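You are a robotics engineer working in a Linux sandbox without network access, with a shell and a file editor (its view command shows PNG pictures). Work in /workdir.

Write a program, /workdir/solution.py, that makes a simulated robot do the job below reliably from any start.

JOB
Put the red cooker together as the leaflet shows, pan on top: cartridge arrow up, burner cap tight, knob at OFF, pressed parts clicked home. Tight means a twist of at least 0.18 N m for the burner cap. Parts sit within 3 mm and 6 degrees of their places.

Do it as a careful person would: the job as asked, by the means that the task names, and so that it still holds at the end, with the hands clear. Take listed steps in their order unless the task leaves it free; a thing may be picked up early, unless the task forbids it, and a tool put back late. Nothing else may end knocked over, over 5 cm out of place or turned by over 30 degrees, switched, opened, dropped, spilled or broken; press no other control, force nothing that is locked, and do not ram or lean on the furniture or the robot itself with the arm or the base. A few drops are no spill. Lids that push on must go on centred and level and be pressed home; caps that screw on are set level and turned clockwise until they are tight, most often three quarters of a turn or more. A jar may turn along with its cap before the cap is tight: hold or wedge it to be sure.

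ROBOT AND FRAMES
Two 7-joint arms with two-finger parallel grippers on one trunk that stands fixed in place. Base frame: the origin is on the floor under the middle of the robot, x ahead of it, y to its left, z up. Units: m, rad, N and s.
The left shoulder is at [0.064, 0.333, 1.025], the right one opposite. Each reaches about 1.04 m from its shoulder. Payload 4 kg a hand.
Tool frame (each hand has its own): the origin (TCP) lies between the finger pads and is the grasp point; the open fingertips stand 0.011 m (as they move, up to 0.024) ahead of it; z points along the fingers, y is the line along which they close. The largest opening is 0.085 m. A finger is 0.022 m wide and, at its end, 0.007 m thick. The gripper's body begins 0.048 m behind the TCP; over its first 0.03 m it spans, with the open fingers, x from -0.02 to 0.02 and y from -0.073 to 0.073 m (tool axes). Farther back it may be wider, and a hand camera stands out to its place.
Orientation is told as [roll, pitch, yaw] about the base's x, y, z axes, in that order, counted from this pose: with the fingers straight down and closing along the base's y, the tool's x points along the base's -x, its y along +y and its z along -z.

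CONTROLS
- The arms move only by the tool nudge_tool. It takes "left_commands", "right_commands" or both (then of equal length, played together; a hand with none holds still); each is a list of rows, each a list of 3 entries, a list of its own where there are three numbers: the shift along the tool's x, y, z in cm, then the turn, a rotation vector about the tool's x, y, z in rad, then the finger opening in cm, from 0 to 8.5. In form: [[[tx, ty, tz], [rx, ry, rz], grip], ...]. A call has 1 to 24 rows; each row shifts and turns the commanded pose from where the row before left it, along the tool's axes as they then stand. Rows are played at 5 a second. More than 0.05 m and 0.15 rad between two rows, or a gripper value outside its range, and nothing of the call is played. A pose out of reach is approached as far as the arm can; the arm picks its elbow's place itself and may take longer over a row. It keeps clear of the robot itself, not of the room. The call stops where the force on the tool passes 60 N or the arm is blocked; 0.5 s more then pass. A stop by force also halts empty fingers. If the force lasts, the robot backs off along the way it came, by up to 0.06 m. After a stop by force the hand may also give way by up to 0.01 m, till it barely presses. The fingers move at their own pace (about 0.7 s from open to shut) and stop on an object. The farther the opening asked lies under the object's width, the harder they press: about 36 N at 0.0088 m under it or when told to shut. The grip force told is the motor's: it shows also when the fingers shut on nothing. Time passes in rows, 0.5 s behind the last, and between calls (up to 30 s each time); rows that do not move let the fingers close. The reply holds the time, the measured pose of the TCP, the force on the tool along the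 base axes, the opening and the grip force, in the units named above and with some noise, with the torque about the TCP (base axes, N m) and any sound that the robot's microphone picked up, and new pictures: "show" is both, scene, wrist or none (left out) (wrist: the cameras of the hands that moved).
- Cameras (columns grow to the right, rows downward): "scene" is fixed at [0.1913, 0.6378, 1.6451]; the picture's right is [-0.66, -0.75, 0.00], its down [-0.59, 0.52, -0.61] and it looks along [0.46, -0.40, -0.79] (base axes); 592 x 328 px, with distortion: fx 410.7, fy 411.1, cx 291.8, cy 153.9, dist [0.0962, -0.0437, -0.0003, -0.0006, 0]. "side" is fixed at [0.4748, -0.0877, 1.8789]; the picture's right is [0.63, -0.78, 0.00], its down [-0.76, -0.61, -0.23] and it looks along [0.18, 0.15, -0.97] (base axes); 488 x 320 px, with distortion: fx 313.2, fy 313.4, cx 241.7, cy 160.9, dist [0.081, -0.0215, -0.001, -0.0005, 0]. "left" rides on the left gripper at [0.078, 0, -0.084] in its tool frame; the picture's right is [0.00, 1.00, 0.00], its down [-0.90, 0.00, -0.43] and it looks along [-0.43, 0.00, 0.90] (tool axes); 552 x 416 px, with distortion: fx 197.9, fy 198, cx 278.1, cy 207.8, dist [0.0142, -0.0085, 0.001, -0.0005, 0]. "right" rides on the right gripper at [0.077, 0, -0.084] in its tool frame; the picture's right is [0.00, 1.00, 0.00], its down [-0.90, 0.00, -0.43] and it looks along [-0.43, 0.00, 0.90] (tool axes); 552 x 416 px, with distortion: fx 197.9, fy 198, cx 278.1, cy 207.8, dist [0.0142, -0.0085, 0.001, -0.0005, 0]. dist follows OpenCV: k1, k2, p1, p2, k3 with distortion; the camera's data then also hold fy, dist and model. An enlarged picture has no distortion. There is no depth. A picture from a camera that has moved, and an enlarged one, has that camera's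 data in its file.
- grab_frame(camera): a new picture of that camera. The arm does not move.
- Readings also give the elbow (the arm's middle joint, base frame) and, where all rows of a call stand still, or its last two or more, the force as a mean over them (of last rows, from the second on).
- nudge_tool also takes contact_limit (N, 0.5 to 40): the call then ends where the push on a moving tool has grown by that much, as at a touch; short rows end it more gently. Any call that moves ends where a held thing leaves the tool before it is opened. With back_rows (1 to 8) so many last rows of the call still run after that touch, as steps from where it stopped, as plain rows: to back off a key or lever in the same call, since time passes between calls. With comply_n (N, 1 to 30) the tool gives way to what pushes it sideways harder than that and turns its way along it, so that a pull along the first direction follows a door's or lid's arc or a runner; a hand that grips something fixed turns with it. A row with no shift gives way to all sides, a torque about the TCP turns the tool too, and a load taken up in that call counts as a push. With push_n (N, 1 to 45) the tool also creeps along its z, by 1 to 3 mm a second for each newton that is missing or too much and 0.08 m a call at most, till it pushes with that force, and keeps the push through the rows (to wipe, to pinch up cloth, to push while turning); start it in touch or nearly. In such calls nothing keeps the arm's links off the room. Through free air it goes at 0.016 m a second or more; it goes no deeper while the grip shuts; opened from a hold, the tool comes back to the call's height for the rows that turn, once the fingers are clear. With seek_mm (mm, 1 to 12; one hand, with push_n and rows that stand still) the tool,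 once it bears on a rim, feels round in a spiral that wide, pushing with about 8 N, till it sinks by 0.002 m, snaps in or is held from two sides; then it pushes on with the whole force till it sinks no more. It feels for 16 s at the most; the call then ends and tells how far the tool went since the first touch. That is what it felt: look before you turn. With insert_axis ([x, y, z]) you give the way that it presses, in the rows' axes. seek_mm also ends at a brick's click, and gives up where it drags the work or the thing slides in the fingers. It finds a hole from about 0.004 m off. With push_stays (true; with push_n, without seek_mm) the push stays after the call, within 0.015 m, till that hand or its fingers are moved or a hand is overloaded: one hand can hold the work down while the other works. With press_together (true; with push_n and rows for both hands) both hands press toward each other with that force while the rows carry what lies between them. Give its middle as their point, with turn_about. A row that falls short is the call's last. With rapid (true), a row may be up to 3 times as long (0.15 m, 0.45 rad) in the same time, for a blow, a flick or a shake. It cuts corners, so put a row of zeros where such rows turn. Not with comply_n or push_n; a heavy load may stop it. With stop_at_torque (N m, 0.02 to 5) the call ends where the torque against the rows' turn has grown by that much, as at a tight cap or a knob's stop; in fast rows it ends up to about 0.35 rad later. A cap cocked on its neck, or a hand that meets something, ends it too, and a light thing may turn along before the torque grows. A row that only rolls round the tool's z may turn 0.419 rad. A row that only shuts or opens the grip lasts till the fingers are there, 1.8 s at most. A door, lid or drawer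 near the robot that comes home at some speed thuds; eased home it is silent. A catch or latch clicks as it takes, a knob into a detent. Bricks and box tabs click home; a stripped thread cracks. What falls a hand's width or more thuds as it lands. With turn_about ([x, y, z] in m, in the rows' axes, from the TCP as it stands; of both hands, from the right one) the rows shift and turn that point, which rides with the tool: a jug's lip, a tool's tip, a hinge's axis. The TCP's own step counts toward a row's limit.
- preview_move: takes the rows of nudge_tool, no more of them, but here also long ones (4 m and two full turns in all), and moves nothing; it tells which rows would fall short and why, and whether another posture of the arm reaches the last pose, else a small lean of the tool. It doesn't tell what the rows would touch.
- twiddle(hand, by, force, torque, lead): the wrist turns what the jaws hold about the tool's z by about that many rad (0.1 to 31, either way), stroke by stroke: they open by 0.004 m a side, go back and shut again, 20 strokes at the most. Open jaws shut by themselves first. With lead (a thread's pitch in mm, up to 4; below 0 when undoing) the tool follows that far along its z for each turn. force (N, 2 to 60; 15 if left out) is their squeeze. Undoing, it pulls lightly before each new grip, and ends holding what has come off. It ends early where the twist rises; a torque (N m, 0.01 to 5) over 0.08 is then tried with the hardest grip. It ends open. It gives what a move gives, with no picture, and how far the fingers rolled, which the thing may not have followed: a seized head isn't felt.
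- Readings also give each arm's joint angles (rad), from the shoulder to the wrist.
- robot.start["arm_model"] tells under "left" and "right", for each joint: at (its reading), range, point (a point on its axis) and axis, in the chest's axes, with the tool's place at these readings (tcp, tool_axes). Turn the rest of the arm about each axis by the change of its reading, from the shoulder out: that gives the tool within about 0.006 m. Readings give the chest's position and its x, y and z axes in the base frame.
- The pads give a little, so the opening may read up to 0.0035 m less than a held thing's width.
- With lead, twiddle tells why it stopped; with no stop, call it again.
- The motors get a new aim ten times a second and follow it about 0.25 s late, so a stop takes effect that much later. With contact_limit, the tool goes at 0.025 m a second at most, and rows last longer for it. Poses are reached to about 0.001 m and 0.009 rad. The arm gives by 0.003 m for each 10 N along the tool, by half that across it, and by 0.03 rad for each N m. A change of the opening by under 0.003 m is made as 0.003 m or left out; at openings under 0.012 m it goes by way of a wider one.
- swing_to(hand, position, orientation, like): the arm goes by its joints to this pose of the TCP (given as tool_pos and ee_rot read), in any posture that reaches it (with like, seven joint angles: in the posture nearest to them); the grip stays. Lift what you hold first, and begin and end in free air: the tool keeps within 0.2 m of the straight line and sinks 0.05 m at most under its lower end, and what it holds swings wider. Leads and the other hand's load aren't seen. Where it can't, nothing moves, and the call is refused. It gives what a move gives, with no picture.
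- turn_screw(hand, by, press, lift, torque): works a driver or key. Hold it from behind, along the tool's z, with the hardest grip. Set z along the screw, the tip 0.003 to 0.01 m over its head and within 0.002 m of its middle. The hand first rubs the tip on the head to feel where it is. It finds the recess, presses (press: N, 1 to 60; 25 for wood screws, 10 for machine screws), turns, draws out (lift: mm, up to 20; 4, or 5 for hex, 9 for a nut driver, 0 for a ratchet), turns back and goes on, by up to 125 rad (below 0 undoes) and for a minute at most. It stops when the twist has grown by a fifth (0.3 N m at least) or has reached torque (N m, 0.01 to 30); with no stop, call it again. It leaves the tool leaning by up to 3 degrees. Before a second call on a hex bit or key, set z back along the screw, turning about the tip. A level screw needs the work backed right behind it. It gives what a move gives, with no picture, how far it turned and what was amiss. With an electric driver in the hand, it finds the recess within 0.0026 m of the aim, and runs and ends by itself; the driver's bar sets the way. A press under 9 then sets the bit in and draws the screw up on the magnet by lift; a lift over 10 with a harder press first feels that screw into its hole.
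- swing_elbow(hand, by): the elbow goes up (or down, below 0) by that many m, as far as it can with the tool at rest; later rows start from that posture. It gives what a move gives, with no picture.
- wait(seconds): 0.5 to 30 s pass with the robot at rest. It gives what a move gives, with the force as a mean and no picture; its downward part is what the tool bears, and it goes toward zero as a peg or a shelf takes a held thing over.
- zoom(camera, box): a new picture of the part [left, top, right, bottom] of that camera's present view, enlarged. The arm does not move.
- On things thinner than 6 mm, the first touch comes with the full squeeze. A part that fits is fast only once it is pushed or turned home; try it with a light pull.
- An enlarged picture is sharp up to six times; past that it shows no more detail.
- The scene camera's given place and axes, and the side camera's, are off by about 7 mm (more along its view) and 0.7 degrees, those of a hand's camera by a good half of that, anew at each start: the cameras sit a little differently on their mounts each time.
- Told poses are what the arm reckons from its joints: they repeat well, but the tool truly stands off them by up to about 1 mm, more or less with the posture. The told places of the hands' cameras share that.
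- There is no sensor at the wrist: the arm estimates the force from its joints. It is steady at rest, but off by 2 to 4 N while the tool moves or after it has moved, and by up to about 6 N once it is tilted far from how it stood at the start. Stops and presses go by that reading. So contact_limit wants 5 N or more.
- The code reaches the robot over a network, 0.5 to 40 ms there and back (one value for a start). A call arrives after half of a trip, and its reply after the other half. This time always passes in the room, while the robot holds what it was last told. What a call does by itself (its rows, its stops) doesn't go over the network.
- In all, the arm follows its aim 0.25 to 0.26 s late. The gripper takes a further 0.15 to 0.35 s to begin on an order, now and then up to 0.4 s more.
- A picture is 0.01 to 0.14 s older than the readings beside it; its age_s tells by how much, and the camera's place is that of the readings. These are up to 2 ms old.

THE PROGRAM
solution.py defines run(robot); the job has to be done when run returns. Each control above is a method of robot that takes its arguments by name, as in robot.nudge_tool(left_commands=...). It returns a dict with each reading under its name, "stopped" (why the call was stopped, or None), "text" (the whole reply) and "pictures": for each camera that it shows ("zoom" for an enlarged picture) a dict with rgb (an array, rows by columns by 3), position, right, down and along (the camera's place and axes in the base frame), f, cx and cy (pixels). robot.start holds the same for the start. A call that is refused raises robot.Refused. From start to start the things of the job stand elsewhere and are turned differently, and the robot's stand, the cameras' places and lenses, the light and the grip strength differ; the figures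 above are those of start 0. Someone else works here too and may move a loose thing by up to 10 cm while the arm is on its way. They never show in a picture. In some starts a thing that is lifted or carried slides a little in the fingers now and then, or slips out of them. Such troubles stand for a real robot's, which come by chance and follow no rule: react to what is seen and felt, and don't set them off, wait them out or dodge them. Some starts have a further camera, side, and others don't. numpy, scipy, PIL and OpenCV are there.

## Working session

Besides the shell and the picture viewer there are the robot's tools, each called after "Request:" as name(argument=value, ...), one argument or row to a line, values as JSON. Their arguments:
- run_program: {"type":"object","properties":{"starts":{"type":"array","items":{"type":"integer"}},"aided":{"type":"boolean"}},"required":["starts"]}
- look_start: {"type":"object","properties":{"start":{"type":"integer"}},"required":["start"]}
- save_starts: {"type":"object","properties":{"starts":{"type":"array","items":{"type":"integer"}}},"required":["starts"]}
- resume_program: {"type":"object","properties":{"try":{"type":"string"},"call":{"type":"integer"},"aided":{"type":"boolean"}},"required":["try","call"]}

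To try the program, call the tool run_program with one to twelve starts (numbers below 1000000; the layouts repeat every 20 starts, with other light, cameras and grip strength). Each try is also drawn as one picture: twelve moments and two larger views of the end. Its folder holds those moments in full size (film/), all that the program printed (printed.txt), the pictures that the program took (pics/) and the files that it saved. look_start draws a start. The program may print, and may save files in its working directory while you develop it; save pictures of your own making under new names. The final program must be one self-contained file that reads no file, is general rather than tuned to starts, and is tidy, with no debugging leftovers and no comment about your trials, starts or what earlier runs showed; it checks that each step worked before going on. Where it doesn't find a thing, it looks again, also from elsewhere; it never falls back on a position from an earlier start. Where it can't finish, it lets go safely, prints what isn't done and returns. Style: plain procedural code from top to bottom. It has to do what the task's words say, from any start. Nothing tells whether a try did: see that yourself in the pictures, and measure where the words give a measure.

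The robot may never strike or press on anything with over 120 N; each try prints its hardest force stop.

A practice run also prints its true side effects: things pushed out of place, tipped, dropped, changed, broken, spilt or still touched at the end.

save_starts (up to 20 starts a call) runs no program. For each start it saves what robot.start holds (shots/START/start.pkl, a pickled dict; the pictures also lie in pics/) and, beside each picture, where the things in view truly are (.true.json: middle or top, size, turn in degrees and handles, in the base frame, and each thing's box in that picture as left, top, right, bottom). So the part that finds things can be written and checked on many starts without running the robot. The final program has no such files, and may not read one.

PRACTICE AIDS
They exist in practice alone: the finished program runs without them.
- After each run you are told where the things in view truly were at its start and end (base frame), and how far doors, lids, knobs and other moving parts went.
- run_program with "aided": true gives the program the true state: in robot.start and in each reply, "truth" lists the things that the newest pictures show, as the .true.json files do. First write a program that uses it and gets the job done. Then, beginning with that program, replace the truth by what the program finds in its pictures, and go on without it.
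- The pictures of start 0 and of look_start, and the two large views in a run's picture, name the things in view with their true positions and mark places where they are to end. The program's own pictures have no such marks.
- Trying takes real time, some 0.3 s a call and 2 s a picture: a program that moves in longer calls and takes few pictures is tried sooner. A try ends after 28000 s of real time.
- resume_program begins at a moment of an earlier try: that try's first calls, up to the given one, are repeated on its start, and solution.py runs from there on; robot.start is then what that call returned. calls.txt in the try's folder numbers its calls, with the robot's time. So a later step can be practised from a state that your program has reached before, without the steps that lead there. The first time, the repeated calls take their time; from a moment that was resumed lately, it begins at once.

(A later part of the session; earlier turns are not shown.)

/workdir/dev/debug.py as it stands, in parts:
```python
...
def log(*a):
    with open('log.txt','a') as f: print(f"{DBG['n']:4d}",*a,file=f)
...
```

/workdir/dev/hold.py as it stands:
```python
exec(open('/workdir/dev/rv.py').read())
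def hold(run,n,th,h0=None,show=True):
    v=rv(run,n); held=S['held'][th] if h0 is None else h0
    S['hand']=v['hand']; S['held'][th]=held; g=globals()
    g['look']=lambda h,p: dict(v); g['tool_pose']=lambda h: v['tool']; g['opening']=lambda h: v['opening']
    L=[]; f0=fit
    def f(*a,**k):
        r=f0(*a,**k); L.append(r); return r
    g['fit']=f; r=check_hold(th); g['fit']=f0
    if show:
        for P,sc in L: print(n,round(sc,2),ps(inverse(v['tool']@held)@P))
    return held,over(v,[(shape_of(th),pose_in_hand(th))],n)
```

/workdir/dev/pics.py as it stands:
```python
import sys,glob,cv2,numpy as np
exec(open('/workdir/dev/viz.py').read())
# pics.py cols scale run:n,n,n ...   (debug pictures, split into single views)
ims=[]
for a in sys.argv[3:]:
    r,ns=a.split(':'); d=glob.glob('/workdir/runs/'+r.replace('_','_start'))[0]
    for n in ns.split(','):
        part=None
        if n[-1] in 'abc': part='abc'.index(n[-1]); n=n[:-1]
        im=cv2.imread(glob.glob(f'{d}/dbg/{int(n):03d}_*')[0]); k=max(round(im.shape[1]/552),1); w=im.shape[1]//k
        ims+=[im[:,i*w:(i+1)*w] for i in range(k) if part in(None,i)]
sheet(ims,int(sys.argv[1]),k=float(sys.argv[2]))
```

View /workdir/v/a.jpg

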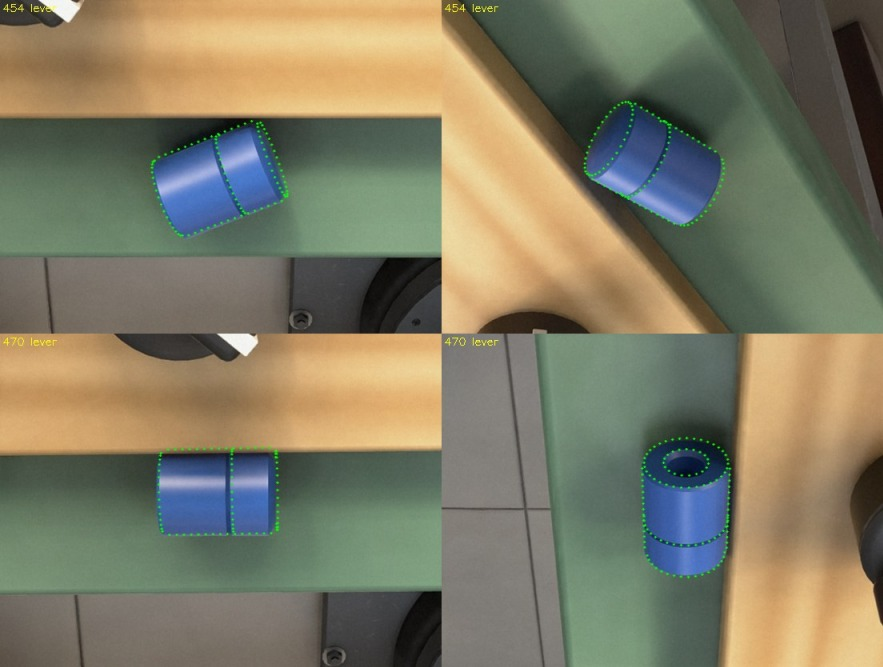

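```bash
cd /workdir; grep -n "best pin\|PLAN pin\|RAKE pin\|best cartr\|PLAN cartr\|RAKE cartr\|best lever\|LOST\|hold cartr" runs/027_start246/log.txt | cut -c1-170 | head -30; grep "spark pin" dev/all.txt | cut -c15-70 | paste - - 
```

```text
17:  78 best pin 833.5 252.8 756.6 -107.9 -88.0 -17.8 |case 140.1 175.4 4.1 -107.8 -88.0 -17.3 0.71 0.55 1s pic 1
18:  78 PLAN pin None 4s
19:  78 RAKE pin ('left', 'cost 7.9', '846.8 269.0 776.4 180.0 -13.0 -0.4', '846.5 229.0 776.4 180.0 -13.0 -0.4') 1s
23:  97 best pin 895.8 232.6 743.9 10.6 -87.7 14.4 |case 202.6 155.9 -8.6 10.6 -87.7 15.0 0.68 0.48 1s pic 3
24:  97 PLAN pin None 6s
25:  97 RAKE pin None 0s
134: 356 best cartridge 603.6 -111.0 787.6 -103.9 -88.6 -166.4 |case -85.6 -191.7 36.2 -103.9 -88.6 -166.0 0.81 1s pic 46
135: 356 PLAN cartridge ('right', 'seat', 'cost 4.5', 'tilt 75', 'w 65/81/72', 'lean 15') 0s
139: 366   hold cartridge True w 64.8 shift [-0.1 -0.2  0.3] turn [-0.  -0.2  0.2] 0.72 0.73 pic 47
142: 368   hold cartridge False w 53.2 shift [0. 0. 0.] turn [0. 0. 0.] 0.00 0.00 pic False
143: 369   LOST cartridge
144: 376 best cartridge 775.3 -22.5 794.2 0.0 -83.1 -1.5 |case 85.4 -102.0 42.7 0.0 -83.1 -1.0 0.15 0s pic 48
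148: 386 best cartridge 647.7 -69.9 790.1 -172.1 85.6 107.5 |case -42.1 -149.1 37.7 -172.1 85.6 108.0 0.20 1s pic 50
149: 390 best cartridge 650.6 -97.1 750.9 0.0 1.2 -6.5 |case -39.0 -176.4 -1.4 0.0 1.2 -6.0 0.20 1s pic 51
151: 421 best cartridge 665.4 -173.7 789.5 94.7 25.9 164.5 |case -23.5 -252.8 37.2 94.7 25.9 165.0 0.30 1s pic 52
152: 425 best cartridge 670.6 -169.0 797.7 99.7 12.9 178.8 |case -18.3 -248.0 45.4 99.7 12.9 179.3 0.29 1s pic 53
153: 429 best cartridge 669.9 -63.7 801.4 -99.4 67.1 172.7 |case -20.0 -142.7 49.1 -99.4 67.1 173.2 0.29 1s pic 54
154: 433 best cartridge 663.3 -67.5 779.8 -44.7 81.9 -129.8 |case -26.6 -146.6 27.4 -44.6 81.9 -129.2 0.29 1s pic 55
157: 464 best cartridge 674.9 -162.9 760.5 5.3 2.2 -178.7 |case -14.1 -241.8 8.1 5.3 2.2 -178.2 0.21 1s pic 56
158: 469 best cartridge 666.0 -69.2 784.5 -86.5 64.1 -172.9 |case -23.8 -148.3 32.1 -86.5 64.1 -172.4 0.24 1s pic 57
159: 473 best cartridge 672.6 -122.2 752.7 4.0 2.9 -0.4 |case -16.7 -201.2 0.4 4.0 2.9 0.1 0.28 1s pic 58
160: 477 best cartridge 660.7 -68.9 786.1 88.0 29.4 4.2 |case -29.2 -148.0 33.7 88.0 29.4 4.7 0.24 2s pic 59
163: 508 best cartridge 676.5 -83.7 829.8 -175.0 61.8 90.0 |case -13.2 -162.7 77.4 -175.0 61.8 90.5 0.76 1s pic 60
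164: 508 PLAN cartridge None 2s
165: 508 RAKE cartridge None 0s
190: 572 best lever 515.7 94.9 747.6 -76.4 -79.7 165.9 |case -175.6 14.0 -5.5 -76.4 -79.7 166.4 0.59 0.45 1s pic 70
[0.533, 0.073, 0.758] [0.012, 0.012, 0.04] -138.0 90 [0.	[0.503, 0.008, 0.749] [0.012, 0.012, 0.04] -169.0 79 [0.
[0.516, 0.235, 0.75] [0.012, 0.012, 0.04] -113.0 78 [0.7	[0.634, 0.341, 0.758] [0.012, 0.012, 0.04] -149.0 90 [0.
[0.65, 0.334, 0.758] [0.012, 0.012, 0.04] 164.0 90 [0.75	[0.613, 0.251, 0.758] [0.012, 0.012, 0.04] -129.0 90 [0.
[0.846, 0.268, 0.758] [0.012, 0.012, 0.04] 144.0 90 [0.7	[0.624, 0.269, 0.758] [0.012, 0.012, 0.04] -91.0 90 [0.7
[0.542, 0.309, 0.758] [0.012, 0.012, 0.04] -87.0 90 [0.7	[0.69, 0.337, 0.758] [0.012, 0.012, 0.04] 151.0 90 [0.75
[0.576, 0.321, 0.758] [0.012, 0.012, 0.04] 162.0 90 [0.7	[0.519, 0.102, 0.758] [0.012, 0.012, 0.04] 147.0 90 [0.7
[0.504, 0.098, 0.746] [0.012, 0.012, 0.04] -20.0 90 [0.7	[0.514, 0.102, 0.758] [0.012, 0.012, 0.04] 59.0 90 [0.75
[0.502, 0.206, 0.746] [0.012, 0.012, 0.04] 171.0 90 [0.7	[0.659, 0.284, 0.758] [0.012, 0.012, 0.04] -127.0 90 [0.
[0.526, 0.172, 0.758] [0.012, 0.012, 0.04] 15.0 90 [0.75	[0.623, 0.283, 0.758] [0.012, 0.012, 0.04] -146.0 90 [0.
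[0.561, 0.251, 0.758] [0.012, 0.012, 0.04] 158.0 90 [0.7	[0.502, 0.051, 0.746] [0.012, 0.012, 0.04] -155.0 90 [0.
```

```bash
cd /workdir; python3 dev/pics.py 2 0.7 027_246:1,3,60,70
```

```text
(no output)
```

View /workdir/v/a.jpg

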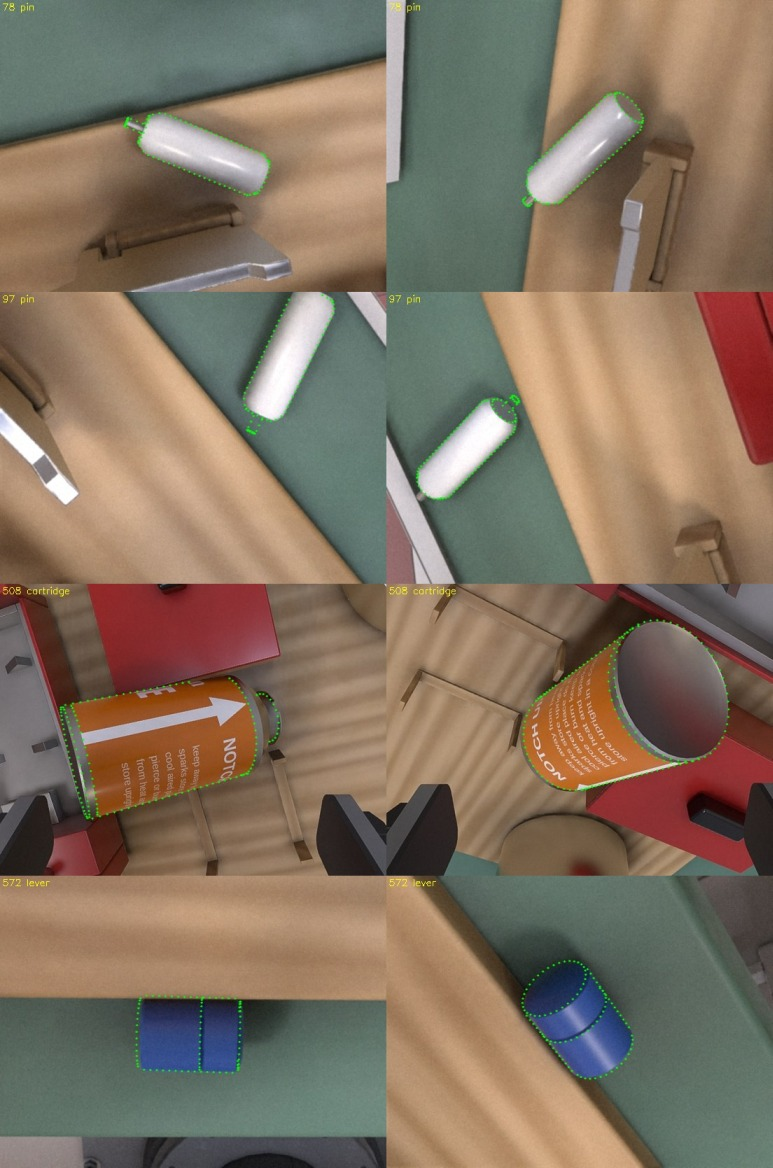

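```bash
cd /workdir; W=170 dev/lg 027_251 228 275; dev/rp 027_251 236 250 | cut -c1-200
```

```text
 229 best prong 1 728.9 80.7 804.8 -2.2 0.2 -43.7 |case 48.1 6.2 52.7 -2.2 0.2 -44.8 0.80 0.57 1s pic 29
 229 case True moved 0.3 -0.1 -0.2 -0.0 0.0 0.0 to [681.3 73.5 751.9] 0.67 pic 30
 229 home? prong 1 True [0.7 0.1 2.4]
 229 ===== prong 1 True call 229 t=493 real 719
 234 best prong 2 720.2 283.7 752.0 -0.2 -0.2 -89.5 |case 42.9 209.4 0.1 -0.2 -0.2 -90.6 0.70 0.39 1s pic 31
 234 PLAN prong 2 ('left', 'seat', 'cost 0.0', 'tilt 0', 'w 4/20/20', 'lean 0') 0s
 240 took prong 2 True w 4.1 t=513
 241 {cl14} F [-0.4 -0.6 0.6] w 4.1 | 
 242 hold prong 2 True w 4.1 shift [-0.1 0.1 -0.2] turn [ 0.2 -0. -0.2] 0.43 0.44 pic 32
 244 hold prong 2 True w 4.1 shift [ 1.4 0. -10.2] turn [ 0.9 49. 0.1] 0.41 0.59 pic 33
 246 case True moved -0.3 -0.4 0.5 -0.0 -0.0 -0.0 to [681. 73. 752.4] 0.68 pic 34
 249 {} F [-1.1 -0.4 -0.2] w 4.1 | 
 250 {cl6} F [-1.1 -1.5 1.3] w 4.1 | row 4 : TOUCH
 250 NOTE touch prong 2 12.8
 251 {'push_n': 10, 'seek_mm': 4} F [-4.2 -0.7 6.9] w 4.1 | the left tool went since the first touch: [-0.0003, 0.0006, -0.0003]
 252 {cl6} F [-1.2 -0.8 1. ] w 4.1 | row 4 : TOUCH
 252 NOTE sought prong 2 12.1 [-2.3 0.4]
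 253 {cl14} F [-1.9 -0.2 -1.6] w 4.1 | 
 254 hold prong 2 True w 4.1 shift [-0.9 -0.2 1.9] turn [ 0.3 -2. 0.1] 0.47 0.60 pic 35
 256 hold prong 2 True w 4.1 shift [-0.5 -0. 0.1] turn [ 0.1 0.5 -0.2] 0.51 0.60 pic 36
 258 case True moved -0.6 0.4 0.2 -0.0 0.0 0.2 to [680.4 73.4 752.7] 0.54 pic 37
 262 {cl6} F [1.2 0.4 1.3] w 4.1 | row 6 : TOUCH
 262 NOTE touch prong 2 -2.7
 262 NOTE fastened prong 2 None -2.7
 271 best prong 2 624.2 70.3 813.5 -2.2 1.6 51.9 |case -56.3 -1.9 60.8 -2.2 1.6 50.7 0.48 0.41 1s pic 38
 271 case True moved 0.1 -0.4 -0.5 -0.0 -0.0 -0.2 to [680.6 73. 752.2] 0.60 pic 39
 271 home? prong 2 False [ 12.9 9. 174.3]
 271 PLAN prong 2 ('left', 'seat', 'cost 0.0', 'tilt 0', 'w 4/20/20', 'lean 3') 0s
236  left: 1 [0.7208, 0.274, 0.8452] [0.0, -0.003, -1.567] F [-1.2, -0.4, 0.6] T [-0.06, -0.1, 0.14] w 0.02 0.1 
238  left: 5 [0.7206, 0.274, 0.8128] [-0.002, -0.004, -1.559] F [-1.6, 0.0, 0.9] T [-0.01, -0.34, 0.17] w 0.02 0.1 
239  left: 5, contact_limit: 8 [0.7204, 0.2733, 0.7993] [-0.007, 0.002, -1.564] F [-0.6, 0.4, -0.2] T [-0.16, -0.18, 0.19] w 0.02 0.1 
240  left: 1 [0.7206, 0.2735, 0.8007] [-0.007, 0.002, -1.564] F [-0.1, 0.9, 0.6] T [-0.16, -0.1, 0.16] w 0.0041 44.7 
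241  left: 8, contact_limit: 14 [0.7207, 0.2741, 0.8302] [-0.007, 0.002, -1.564] F [-0.4, -0.6, 0.6] T [0.03, -0.2, 0.04] w 0.0041 44.6 
243  left: 15 [0.6274, 0.0722, 0.8774] [0.007, 0.005, -2.337] F [-0.9, -1.6, 0.6] T [0.19, -0.2, 0.18] w 0.0041 45.2 
247  left: 8 [0.6349, 0.0818, 0.862] [0.026, -0.826, -2.35] F [-1.7, -1.4, 0.4] T [0.2, -0.12, 0.45] w 0.0041 44.7 
248  left: 2 [0.6335, 0.0812, 0.8602] [0.037, -0.85, -2.358] F [-0.9, -0.2, 0.2] T [-0.03, -0.01, 0.48] w 0.0041 44.8 
249  left: 2 [0.6335, 0.0811, 0.8602] [0.037, -0.85, -2.358] F [-1.1, -0.4, -0.2] T [-0.02, -0.01, 0.47] w 0.0041 44.7 
250  left: 9, contact_limit: 6 [0.6335, 0.0813, 0.8602] [0.039, -0.848, -2.358] F [-1.1, -1.5, 1.3] T [0.24, -0.07, 0.31] w 0.0041 44.6 stopped in row 4 (left hand): the force on the tool changed by a
```

```bash
cd /workdir; python3 dev/pics.py 3 0.8 027_251:32,33,35,38
```

```text
(no output)
```

View /workdir/v/a.jpg

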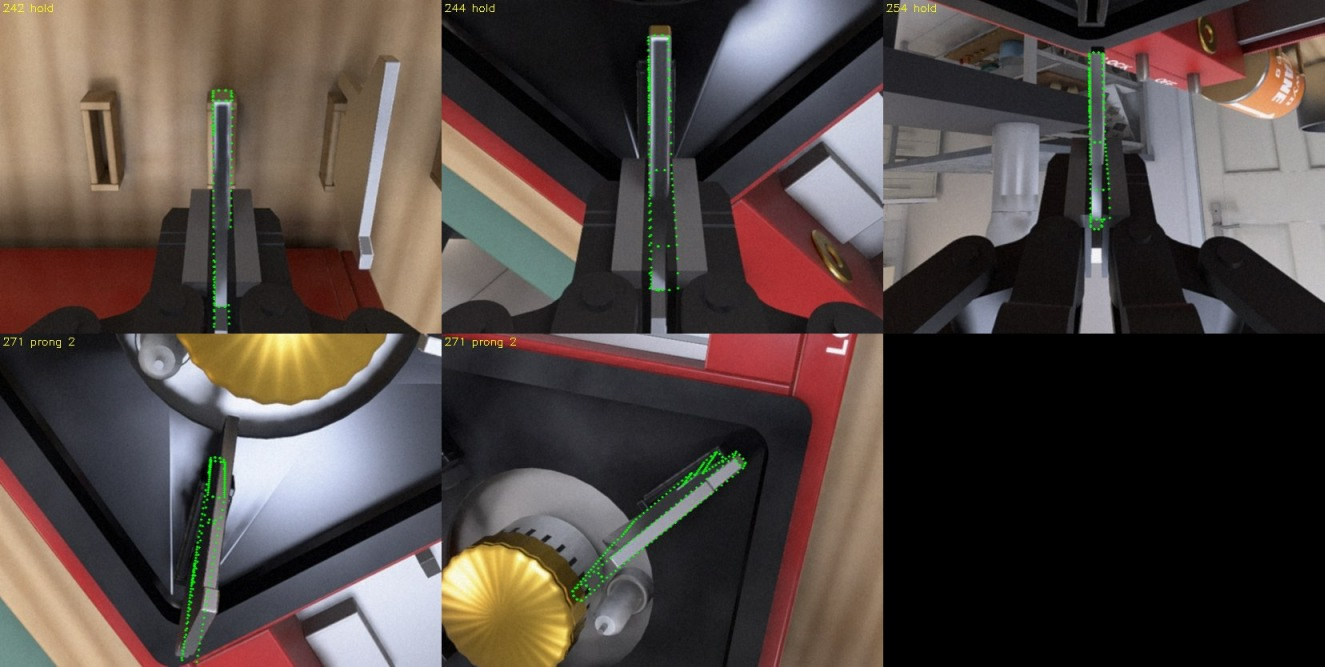

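```bash
cd /workdir; python3 - <<'E'
import glob,re,collections
st=collections.defaultdict(list)
for d in sorted(glob.glob('runs/02[4-7]*')):
    for l in open(d+'/log.txt'):
        m=re.match(r'\s*(\d+)\s+hold (\w+)(?: \d)? (\w+) w (\S+) shift \[(.*?)\] turn \[(.*?)\] (\S+) (\S+)',l)
        if not m: continue
        sh=[float(x) for x in m[5].split()]; tu=[float(x) for x in m[6].split()]
        try: s=float(m[7]); b=float(m[8])
        except: continue
        if max(map(abs,tu))>5 or max(map(abs,sh))>3 or m[3]=='False': print(d[5:8],d[-3:],m[1],m[2],m[3],m[4],sh,tu,s,b)
        else: st[m[2]+('f' if float(m[4])<6 else '')].append(s)
import numpy as np
for k,v in st.items(): print(k,len(v),np.percentile(v,[0,5,25,50,100]).round(2))
E
cat dev/holds.py
```

```text
024 202 126 cap True 55.8 [-3.4, 0.5, 11.5] [-0.2, 4.1, -0.4] 0.45 0.45
024 202 128 cap True 55.8 [0.7, 0.5, 3.6] [0.0, 5.6, -0.2] 0.52 0.51
025 220 317 prong True 65.1 [0.1, 0.2, -7.1] [1.4, 4.4, 0.5] 0.41 0.42
025 220 419 lever True 17.5 [2.7, 0.2, 3.5] [0.0, -0.2, -0.2] 0.05 0.05
025 220 511 pan True 5.5 [-6.7, 0.4, -0.3] [-2.4, 1.1, 1.1] 0.1 0.17
025 220 575 pan True 4.3 [-3.9, 0.2, -1.0] [-1.6, 0.3, 0.6] 0.3 0.41
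025 220 638 pan True 5.1 [-4.2, 0.2, -1.1] [-1.4, -0.0, 0.5] 0.33 0.46
025 220 821 pan True 3.5 [-0.1, 0.3, 4.6] [-1.6, 1.7, -0.2] 0.3 0.28
025 222 122 cap True 55.5 [-3.7, 0.6, 12.1] [-0.2, 5.4, 0.4] 0.41 0.37
025 222 516 pan True 6.0 [-7.6, -0.1, -0.9] [-0.0, -0.5, 1.0] 0.13 0.35
025 223 233 plate True 10.8 [0.1, 0.1, 6.4] [-0.1, -4.6, -0.0] 0.43 0.68
025 226 780 pan True 5.6 [6.9, 0.0, -2.3] [-1.0, 0.2, 2.2] 0.35 0.41
025 227 284 plate True 10.8 [0.2, -0.0, 6.0] [0.1, -4.7, 0.2] 0.49 0.66
025 227 294 plate True 10.8 [-0.7, -0.3, 4.9] [-0.0, -3.4, -0.1] 0.49 0.65
025 227 333 plate True 10.8 [-0.0, -0.3, 6.5] [-0.2, -5.0, -0.1] 0.48 0.66
025 227 809 lever True 18.0 [0.3, 0.1, -5.6] [-0.2, -31.6, 0.2] 0.57 0.6
025 227 811 lever True 18.0 [1.2, 0.1, 3.2] [0.1, -6.1, 0.1] 0.26 0.45
025 229 1550 pan True 4.1 [0.9, 1.6, 5.6] [0.3, -0.7, 0.5] 0.3 0.37
025 229 1553 pan True 4.1 [0.6, 0.3, 3.3] [-3.1, -6.0, 1.6] 0.27 0.43
025 229 1576 pan True 4.1 [-0.9, 0.6, 3.7] [-2.7, 0.0, -0.9] 0.36 0.38
025 232 592 pan True 6.0 [-5.3, -0.2, -0.8] [-2.2, 0.8, 1.3] 0.27 0.35
025 234 119 drum False 40.4 [0.0, 0.0, 0.0] [0.0, 0.0, 0.0] 0.6 0.6
025 234 593 pan True 5.2 [-4.9, 1.4, 2.2] [-2.5, 1.9, -2.3] 0.3 0.44
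026 245 195 cap True 55.8 [-0.3, -0.0, -0.5] [-0.0, -5.3, -0.2] 0.55 0.64
026 245 198 cap True 55.8 [0.7, 0.1, 1.3] [0.1, 9.0, -0.3] 0.46 0.69
026 249 361 prong True 65.2 [0.5, -0.1, -5.1] [0.6, 1.1, 0.1] 0.26 0.28
026 249 450 hood True 16.0 [-0.8, -0.1, 4.2] [-0.1, -0.9, 0.4] 0.66 0.7
027 246 368 cartridge False 53.2 [0.0, 0.0, 0.0] [0.0, 0.0, 0.0] 0.0 0.0
027 246 525 hood True 16.0 [-0.3, -0.2, 4.8] [-0.1, 1.2, -0.0] 0.56 0.72
027 251 244 prong True 4.1 [1.4, 0.0, -10.2] [0.9, 49.0, 0.1] 0.41 0.59
027 251 281 prong True 4.1 [4.0, 0.2, 2.1] [0.4, 29.5, 0.3] 0.37 0.61
027 251 673 pan True 3.5 [-0.1, -0.3, -2.4] [0.1, -5.7, 0.8] 0.42 0.62
pin 78 [0.37 0.39 0.45 0.5  0.7 ]
drum 53 [0.55 0.59 0.67 0.75 0.85]
cap 57 [0.44 0.46 0.68 0.7  0.74]
plate 118 [0.57 0.62 0.65 0.68 0.75]
prongf 280 [0.29 0.44 0.5  0.56 0.81]
prong 102 [0.44 0.47 0.55 0.64 0.85]
cartridge 49 [0.58 0.6  0.66 0.69 0.73]
hood 92 [0.15 0.48 0.7  0.72 0.79]
lever 99 [0.38 0.43 0.5  0.56 0.69]
knob 55 [0.41 0.43 0.46 0.52 0.67]
panf 71 [0.25 0.37 0.54 0.59 0.7 ]
pan 7 [0.41 0.43 0.51 0.59 0.69]
# replay all hold checks: holds.py run kinds...
exec(open('/workdir/dev/hold.py').read())
import re
def holds(r,kinds):
  for d in sorted(_g.glob(f'/workdir/runs/{r}_*')):
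    run=r+'_'+d.split('start')[-1]
    for l in open(d+'/log.txt'):
        m=re.match(r'\s*(\d+) +hold (\w+( \d)?) (True|False) w \S+ shift \[(.*?)\] turn \[(.*?)\] (.*) pic (\d+)',l)
        if m and kind_of(m[2]) in kinds: yield run,int(m[1]),m[2],np.array(m[5].split(),float),np.array(m[6].split(),float),m[7]
if sys.argv[0].endswith('holds.py'):
  for run,n,th,sh,tu,sc in holds(sys.argv[1],sys.argv[2:]):
    if run=='025_229' and th=='plate': continue
    L=[]; f0=fit
    def f(*a,**k): L.append(f0(*a,**k)); return L[-1]
    fit=f; b,_=hold(run,n,th,show=False); fit=f0; a=S['held'][th]; m=shape_of(th)['middle']
    s2,t2=(carry(a,m)-carry(b,m))*1e3,turn_vector(a@inverse(b))/DEG
    if max(abs(sh).max(),abs(s2).max())>1.5 or max(abs(tu).max(),abs(t2).max())>2.5 or L[0][1]<0.4: print(run,n,th,'old',sh,tu,'new',s2.round(1),t2.round(1),' '.join('%.2f'%x[1] for x in L),flush=True)
```

```bash
cd /workdir; cp -r src /tmp/src_027; sed -n '/^def look_up/,$p' src/f_fit.py | sed -n '/^def scan/,/^def fit/p' | head -60; sed -n 36,101p src/e_parts.py | cut -c1-170
```

```text
def scan(view, shape, poses, shifts, tolerance):
    """A rough likeness for each of the poses moved by each of the shifts."""
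    back, mean = inverse(camera_pose(view)), shifts.mean(0)
    moved = ((shifts - mean) @ back[:3, :3].T).astype(np.float32)[:, None]
    distance = carry(back @ shifted(poses[0], mean), shape["middle"])[2]
    edges, scores = edge_maps(view, tolerance * view["f"] / max(distance, 0.05)), []

    def values(maps, layers, points, most):
        thin = slice(None, None, len(points) // most + 1)
        local = carry(back, points[thin]).astype(np.float32) + moved
        pixels = np.float32(view["f"]) * local[..., :2] / np.maximum(local[..., 2:], 0.01) + np.float32(view["centre"])
        return look_up(maps, layers[thin], pixels).sum(1) / max(local.shape[1], 1)

    for pose in poses:
        points, normals = facing_edges(view, shape, shifted(pose, mean))
        spots, names = facing_spots(view, shape, shifted(pose, mean))
        paint = [values(colours(view), names[names == name], spots[names == name], 24) for name in set(names)]
        directions = np.rint(np.arctan2(normals[:, 1], normals[:, 0]) * 8 / np.pi).astype(int) % 8
        scores.append(values(edges, directions, points, 70) * (0.3 + 0.7 * np.mean(paint or [0.7], axis=0)))
    return np.array(scores)


def grid(*steps):
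    return np.array(list(itertools.product(*steps)), float)
            + at(turned((10.5, 0), (10.5, 14)), (-61, 210, 0))
            + [piece for y in (-279, -214) for piece in block((-124, -48), (y - 6, y + 6), (0, 36))])
LEAFLET_SIDE = solid([(x, y, z) for x, z in ((228, 0), (228, 45), (300, 250), (310, 0)) for y in (-300, 300)])

PIN = (turned((4.8, 0), (6, 2), (6, 32), (4.1, 35)) + turned((1.2, 35), (1.2, 40))
       + outline((4.8, 0), (6, 2), (6, 32), (4.1, 35)) + outline((1.2, 35), (1.2, 40)) + rings((4.8, 0), (4.1, 35), (1.2, 40))
       + painted(LIGHT, rings((6, 6), (6, 17), (6, 28), (3, 35))))
DRUM = (turned((26, 0), (26, 26)) + outline((26, 0), (26, 25)) + rings((26, 0), (25.6, 26), (9.7, 26), (9.7, 0))
        + painted(LIGHT, rings((18, 26), (18, 0))))
CAP = (turned((26.7, 0), (27.8, 1), (27.8, 14.5), (3, 16.5)) + outline((27.7, 1), (27.7, 14)) + rings((27.7, 1), (27.7, 12.5), (27.3, 14.8))
       + painted(GOLD, rings((21, 15.5), (10, 16.5), (18, 0))))
LEVER = (turned((9, 0), (9, 24)) + outline((9, 0.5), (9, 23.5)) + rings((8.6, 0), (4.6, 0), (8.6, 24), (9, 14.8))
         + painted(BLUE, rings((9, 4), (9, 20), (5, 24), (7, 0))))
KNOB = (turned((16, 0), (16, 14)) + outline((16, 0.8), (16, 13)) + rings((15.9, 0.7), (15.8, 13.2), (4.6, 0))
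        + block((-14.9, 14.9), (-4.8, 4.8), (14, 27.3)) + oblong((-14.7, 14.7), (-4.6, 4.6), 27.2)
        + [piece for x in (-14.7, 14.7) for y in (-4.7, 4.7) for piece in line((x, y, 15), (x, y, 26))]
        + oblong((2, 16), (-1.8, 1.8), 28) + line((16.2, -1.8, 28), (16.2, -1.8, 6)) + line((16.2, 1.8, 28), (16.2, 1.8, 6))
        + painted(DARK, rings((16, 7), (11, 0)) + line((-13, 0, 27.4), (0, 0, 27.4)) + line((-15, 0, 16), (-15, 0, 25)))
        + painted(LIGHT, line((3, 0, 28), (15, 0, 28)) + line((16.2, 0, 26), (16.2, 0, 8))))

FLANGE = [(93, -86, 15), (93, 86, 15), (91, 91, 15), (86, 93, 15)]
SLOT = (block((60, 97), (-5.5, 5.5), (0, 12)) + oblong((63, 94), (-2.5, 2.5), 12) + oblong((60, 97), (-5.5, 5.5), 12))
PLATE = (round_about(block((80, 93), (-90, 90), (13, 15)) + block((79, 83), (-80, 80), (0, 14)) + line(*FLANGE), 4)
         + round_about(solid([(r * np.cos(a), r * np.sin(a), z) for r in (48, 80) for a in (-0.2, 0.2) for z in (0, 2.5)]), 16)
         + round_about(block((36, 83), (36, 83), (0, 2.5)) + block((70, 83), (-40, 40), (0, 2.5)), 4)
         + round_about(SLOT, 4, 45) + rings((47.2, 2.5)) + painted(DARK, oblong((-87, 87), (-87, 87), 15) + rings((56, 2.5))))

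PRONG_SIDE = [(-4, 0), (-4, 15), (-10, 15), (-10, 0), (-16, 0), (-16, 26), (-33, 39), (-33, 45), (24, 45), (27, 50), (33, 50),
              (30, 15), (26, 15), (26, 0)]
PRONG = (sheet_metal([(-16, 15), (30, 15), (32.5, 45), (-16, 45)], 2) + sheet_metal([(-16, 26), (-16, 45), (-33, 45), (-33, 39)], 2)
         + sheet_metal([(24, 45), (27, 50), (33, 50), (32.5, 45)], 2)
         + block((-16, -10), (-2, 2), (0, 15)) + block((-4, 26), (-2, 2), (0, 15))
         + [piece for y in (-2, 2) for piece in loop(*[(x, y, z) for x, z in PRONG_SIDE])]
         + [piece for x, z in PRONG_SIDE for piece in line((x, -1.5, z), (x, 1.5, z)) * 2]
         + painted(LIGHT, line((-32, 0, 45), (22, 0, 45))))

ARROW = [(0, -3.3, 5), (0, -3.3, 77.5), (-1.3, -9.5, 77.5), (0, 0, 98.3), (-1.3, 9.5, 77.5), (0, 3.3, 77.5), (0, 3.3, 5)]
CARTRIDGE = (turned((32.5, 0), (32.5, 104), (14, 121)) + turned((14, 121), (16.3, 126)) + turned((2, 126), (2, 135))
             + outline((32.5, 0), (32.5, 103.7)) + outline((2, 127), (2, 135))
             + rings((32.5, 0), (32.5, 4.3), (32.5, 98.4), (16.3, 125.4))
             + painted(ORANGE, rings((32.5, 9), (32.5, 94)))
             + at(line(*ARROW) + painted(LIGHT, line((0, 0, 6), (0, 0, 92))), (32.5, 0, 0)))

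HOOD = (block((-72.3, 72.3), (-50.8, 50.8), (24, 47)) + block((70, 72.3), (-50.8, 50.8), (0, 47))
        + block((-70.1, 72.3), (-50.8, -48), (0, 47)) + block((-70.1, 72.3), (48, 50.8), (0, 47))
        + block((-21.5, 21.5), (-7.7, 7.7), (47, 62.5)) + oblong((-21.5, 21.5), (-7.7, 7.7), 62)
        + oblong((-21.5, 21.5), (-7.7, 7.7), 47) + oblong((-72.3, 72.3), (-50.8, 50.8), 47)
        + line((-70.1, -50.8, 0), (72.3, -50.8, 0), (72.3, 50.8, 0), (-70.1, 50.8, 0)) + line((-72.3, -50.8, 24), (-72.3, 50.8, 24))
        + [piece for y in (-50.8, 50.8) for piece in line((72.3, y, 0), (72.3, y, 47))
           + line((-72.3, y, 47), (-72.3, y, 24), (-70.1, y, 24), (-70.1, y, 0))]
        + painted(RED, oblong((-62, 62), (-41, 41), 47) + line((72.3, -40, 8), (72.3, 40, 8)))
        + painted(DARK, line((-18, 0, 62.5), (18, 0, 62.5))))

BOWL = (turned((55, 0), (56, 3))
        + round_about(solid([(r * np.cos(a), r * np.sin(a), z) for r, z in ((55.4, 0), (57, 0), (57.7, 65.5), (60.2, 65.5))
                             for a in (-np.pi / 24, np.pi / 24)]), 24)
        + rings((60.2, 65.5), (57.1, 65.5), (56.9, 1), (54.7, 3.1)) + outline((56.9, 1), (60.2, 65.5)))
HANDLE = at(turned((8.4, 0), (10.5, 45), (10.5, 112)) + outline((8.4, 0), (10.5, 45), (10.5, 112)) + rings((10.5, 112))
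            + painted(DARK, rings((9.5, 25), (10.5, 50), (10.5, 75), (10.5, 100))), (57.4, 0, 57.4), (0, 74.2, 0))

# Each shape, and how far apart (mm) its edges are sampled.
SHAPES = {"case": (CASE, 5), "board": (BOARD, 12), "fixtures": (FIXTURES + LEAFLET_SIDE, 5), "pin": (PIN, 1.5), "drum": (DRUM, 3),
          "cap": (CAP, 3), "plate": (PLATE, 4), "prong": (PRONG, 2), "cartridge": (CARTRIDGE, 4), "hood": (HOOD, 4),
          "lever": (LEVER, 1.5), "knob": (KNOB, 2), "pan": (BOWL + HANDLE, 5), "bowl": (BOWL, 5), "handle": (HANDLE, 3)}
MODELS = {kind: model(*shape) for kind, shape in SHAPES.items()}
MODELS["fixtures"]["fine within"] = 0.33
```

```bash
cd /workdir; nproc; (for k in 0 4 8 12 16; do ONLY="pin drum cap lever knob" python3 dev/world.py $k $((k+1)) $((k+2)) $((k+3)) & done; wait) 2>&1 | sort -n | cut -c1-150; cat dev/sub.py dev/lib.py
```

```text
2
0 pin:r90c8(11s)>r35 drum:l0 cap:l0(2s) lever:l70c12(11s)>l0(4s) knob:l12
1 pin:l55c5 drum:l0 cap:l0 lever:l45c8(11s)>l0(4s) knob:r45c10(2s)>l12
2 pin:l55c5 drum:l0 cap:l45c7(2s)>l0(2s) lever:l0(8s) knob:l12
3 pin:l70c8(10s)>r15 drum:l0 cap:l0(2s) lever:l90c15(11s)>l45c8(10s)>l0(4s) knob:l12
4 pin:lE90c19(18s)>l45(5s) drum:l0 cap:l0(2s) lever:l70c8(10s)>l0(4s) knob:r12c3
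5 pin:l90c15(13s)>l35(4s) drum:l0 cap:l0(2s) lever:l55c8(10s)>l0(4s) knob:l12
6 pin:rake10[ -1. -40.](15s)>l110c15(10s)>l35(4s) drum:l0 cap:l0 lever:l70c10(8s)>r0(4s) knob:r12
7 pin:l90c14(7s)>l45 drum:l0 cap:l0 lever:l90c22(7s)>l45c8(4s)>l0 knob:r45c8>l12
8 pin:l90c9(10s)>l35(3s) drum:l0 cap:l0(3s) lever:l70c8(10s)>r0(5s) knob:l12
9 pin:rake9[-1. 60.](22s)>NONE(19s) drum:l0 cap:l0(2s) lever:l55c9(9s)>l0(4s) knob:l12
10 pin:l90c9(10s)>l35(3s) drum:l0 cap:l0(2s) lever:l70c9(7s)>l0(3s) knob:l12
11 pin:r35 drum:l0 cap:l0 lever:lE90c15(8s)>l45c8(6s)>l0 knob:l12
12 pin:rE90c10(12s)>l35(5s) drum:l0 cap:l0(2s) lever:lE90c19(10s)>l45c8(9s)>l0(4s) knob:l60c8(2s)>l12
13 pin:r35(3s) drum:l0 cap:l45c7(2s)>l0 lever:lE90c15(12s)>l45c8(11s)>l0(4s) knob:l12
14 pin:rE90c10(10s)>r55c4 drum:l0 cap:l0 lever:lE90c15(13s)>l45c8(9s)>l0(3s) knob:r12c6
15 pin:l110c14(7s)>l35 drum:l0 cap:l0 lever:rE90c18(6s)>l45c8(4s)>r0 knob:l12
16 pin:l45(2s) drum:l0 cap:l0(2s) lever:l55c10(10s)>l0(4s) knob:l12
17 pin:l90c11(12s)>l35 drum:l0 cap:l0(2s) lever:l55c8(11s)>l0(4s) knob:r12
18 pin:r70c9(10s)>l0 drum:l0 cap:l45c7(2s)>l0(2s) lever:lE90c15(10s)>l45c8(9s)>l0(3s) knob:l12
19 pin:r110c12(9s)>r35(2s) drum:l0 cap:l0 lever:lE90c16(10s)>l45c8(8s)>l0(3s) knob:l24c4
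def sub(f,a,b,n=1):
    f='/workdir/src/'+[x for x in __import__('os').listdir('/workdir/src') if x.startswith(f+'_')][0] if len(f)==1 else f
    s=open(f).read(); assert a in s,(f,a); open(f,'w').write(s.replace(a,b) if n==0 else s.replace(a,b,n))
def between(f,a,b,new):
    f='/workdir/src/'+[x for x in __import__('os').listdir('/workdir/src') if x.startswith(f+'_')][0]
    s=open(f).read(); i=s.index(a); j=s.index(b,i+1) if b else len(s); open(f,'w').write(s[:i]+new+s[j:])
import glob as _g, pickle, json, time, sys, os
for _f in sorted(_g.glob('/workdir/src/[a-y]_*.py')): exec(compile(open(_f).read(),_f,'exec'))
np.set_printoptions(precision=4,suppress=True,linewidth=200)
def T(name,r=None):
    r=r or S['robot'].start
    return [t for t in r['truth'] if name in t['name']]
def rundir(d):
    if d=='last': return sorted(_g.glob('/workdir/runs/*'))[-1]
    return d if os.path.exists(d) else _g.glob('/workdir/runs/'+d+'*')[0]
```

```bash
cd /workdir; for r in 026_start249 025_start229 025_start226; do grep "best pin\|PLAN pin\|RAKE pin" runs/$r/log.txt | cut -c1-150; echo; done; python3 dev/pics.py 2 0.8 026_249:1,2,3
```

```text
  53 best pin 701.8 353.4 758.4 91.0 -85.5 -37.5 |case 26.9 228.4 6.2 91.1 -85.5 -38.3 0.71 0.44 0s pic 1
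  53 PLAN pin None 10s
  53 RAKE pin ('left', 'cost 8.7', '693.4 337.4 777.3 -180.0 0.0 0.7', '692.6 397.4 777.3 -180.0 0.0 0.7') 2s
  73 best pin 667.7 384.9 758.3 89.8 -86.0 14.5 |case -6.8 260.2 6.1 90.1 -86.0 13.6 0.75 0.39 0s pic 3
  73 PLAN pin ('left', 'rest 573.0 -245.9 758.3 90.0 -90.0 0.0', 'cost 10.6', 'tilt 110', 'w 12/28/28', 'lean 20') 5s
  97 best pin 573.4 -246.1 758.1 88.2 -88.8 1.4 |case -108.5 -369.6 5.7 89.0 -88.8 -0.1 0.75 0.47 1s pic 6
  97 PLAN pin ('right', 'seat', 'cost 2.4', 'tilt 35', 'w 12/28/28', 'lean 55') 1s
 126 best pin 639.8 179.5 792.0 0.0 -0.3 179.1 |case -36.7 55.4 39.5 0.0 -0.3 178.4 0.65 0.60 0s pic 10

  52 best pin 701.7 351.7 757.9 88.6 -86.3 -34.9 |case 27.4 226.4 6.0 88.7 -86.3 -35.8 0.59 0.40 1s pic 1
  52 PLAN pin None 6s
  52 RAKE pin ('left', 'cost 10.3', '689.8 335.6 776.8 -180.0 0.0 0.7', '689.1 395.6 776.8 -180.0 0.0 0.7') 1s
  72 best pin 683.6 397.0 757.5 -109.5 -89.6 120.3 |case 10.0 271.8 5.6 -110.6 -89.7 120.7 0.66 0.44 0s pic 3
  72 PLAN pin ('left', 'seat', 'cost 7.5', 'tilt 45', 'w 12/29/28', 'lean 47') 1s
 102 best pin 639.1 178.7 791.9 0.0 -0.0 -133.8 |case -36.6 55.1 40.4 0.0 -0.0 -134.5 0.75 0.62 0s pic 7

  52 best pin 782.3 -351.8 758.2 20.2 -80.4 13.8 |case 94.9 -431.7 6.2 20.3 -80.4 14.2 0.21 0.26 0s pic 1
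  61 best pin 749.2 -369.9 754.8 -158.0 -89.6 3.2 |case 62.0 -450.0 2.8 -156.0 -89.6 1.5 0.22 0.16 0s pic 2
  91 best pin 834.9 251.8 758.8 172.7 -89.8 61.6 |case 143.2 172.3 7.0 174.6 -89.8 60.1 0.70 0.53 0s pic 3
  91 PLAN pin None 5s
  91 RAKE pin ('left', 'cost 7.6', '848.2 268.1 778.9 180.0 -13.0 -0.6', '847.8 228.1 778.9 180.0 -13.0 -0.6') 1s
 105 best pin 838.5 220.9 758.3 -92.0 -87.2 -42.4 |case 147.1 141.3 6.5 -91.7 -87.2 -42.2 0.75 0.51 0s pic 4
 105 PLAN pin ('left', 'rest 552.9 -291.2 757.9 120.0 -90.0 0.0', 'cost 14.9', 'tilt 110', 'w 12/33/28', 'lean 20') 4s
 118 best pin 843.0 218.2 758.7 -107.9 -88.2 -19.5 |case 151.6 138.8 6.8 -107.4 -88.2 -19.5 0.76 0.53 1s pic 5
 118 PLAN pin None 5s
 118 RAKE pin ('left', 'cost 4.7', '846.6 236.5 778.5 180.0 -13.0 -15.6', '838.6 207.6 778.5 180.0 -13.0 -15.6') 0s
 133 best pin 839.3 200.9 758.9 -109.4 -88.5 -27.9 |case 148.0 121.4 7.0 -108.8 -88.5 -28.1 0.74 0.43 0s pic 6
 133 PLAN pin None 5s
 133 RAKE pin ('left', 'cost 5.9', '842.1 217.8 778.7 180.0 -13.0 -15.6', '834.1 188.9 778.7 180.0 -13.0 -15.6') 0s
 149 best pin 859.2 142.8 749.7 176.3 -80.2 41.4 |case 168.3 63.4 -2.1 176.3 -80.2 41.8 0.10 0.10 0s pic 7
 157 best pin 881.8 139.4 746.5 90.4 -85.4 150.8 |case 191.0 60.2 -5.3 90.2 -85.4 151.4 0.80 0.54 0s pic 8
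 157 PLAN pin None 4s
 157 RAKE pin ('left', 'cost 4.0', '884.5 157.0 766.7 180.0 -26.0 -0.6', '884.8 187.0 766.7 180.0 -26.0 -0.6') 0s
 173 best pin 867.4 186.4 747.5 -118.3 -89.4 -56.8 |case 176.1 107.0 -4.3 -117.3 -89.4 -57.3 0.84 0.53 0s pic 9
 173 PLAN pin ('left', 'rest 640.6 468.6 757.9 -60.0 -90.0 0.0', 'cost 10.9', 'tilt 110', 'w 12/38/28', 'lean 25') 3s
 196 best pin 641.0 468.9 758.5 92.2 -86.9 -151.6 |case -52.3 388.0 6.8 92.0 -86.9 -151.0 0.73 0.54 0s pic 12
 196 PLAN pin ('left', 'seat', 'cost 2.5', 'tilt 45', 'w 12/28/28', 'lean 45') 1s
 224 best pin 655.3 135.1 792.5 -0.0 0.2 -133.3 |case -36.4 55.1 40.2 -0.0 0.2 -132.8 0.70 0.64 0s pic 16
```

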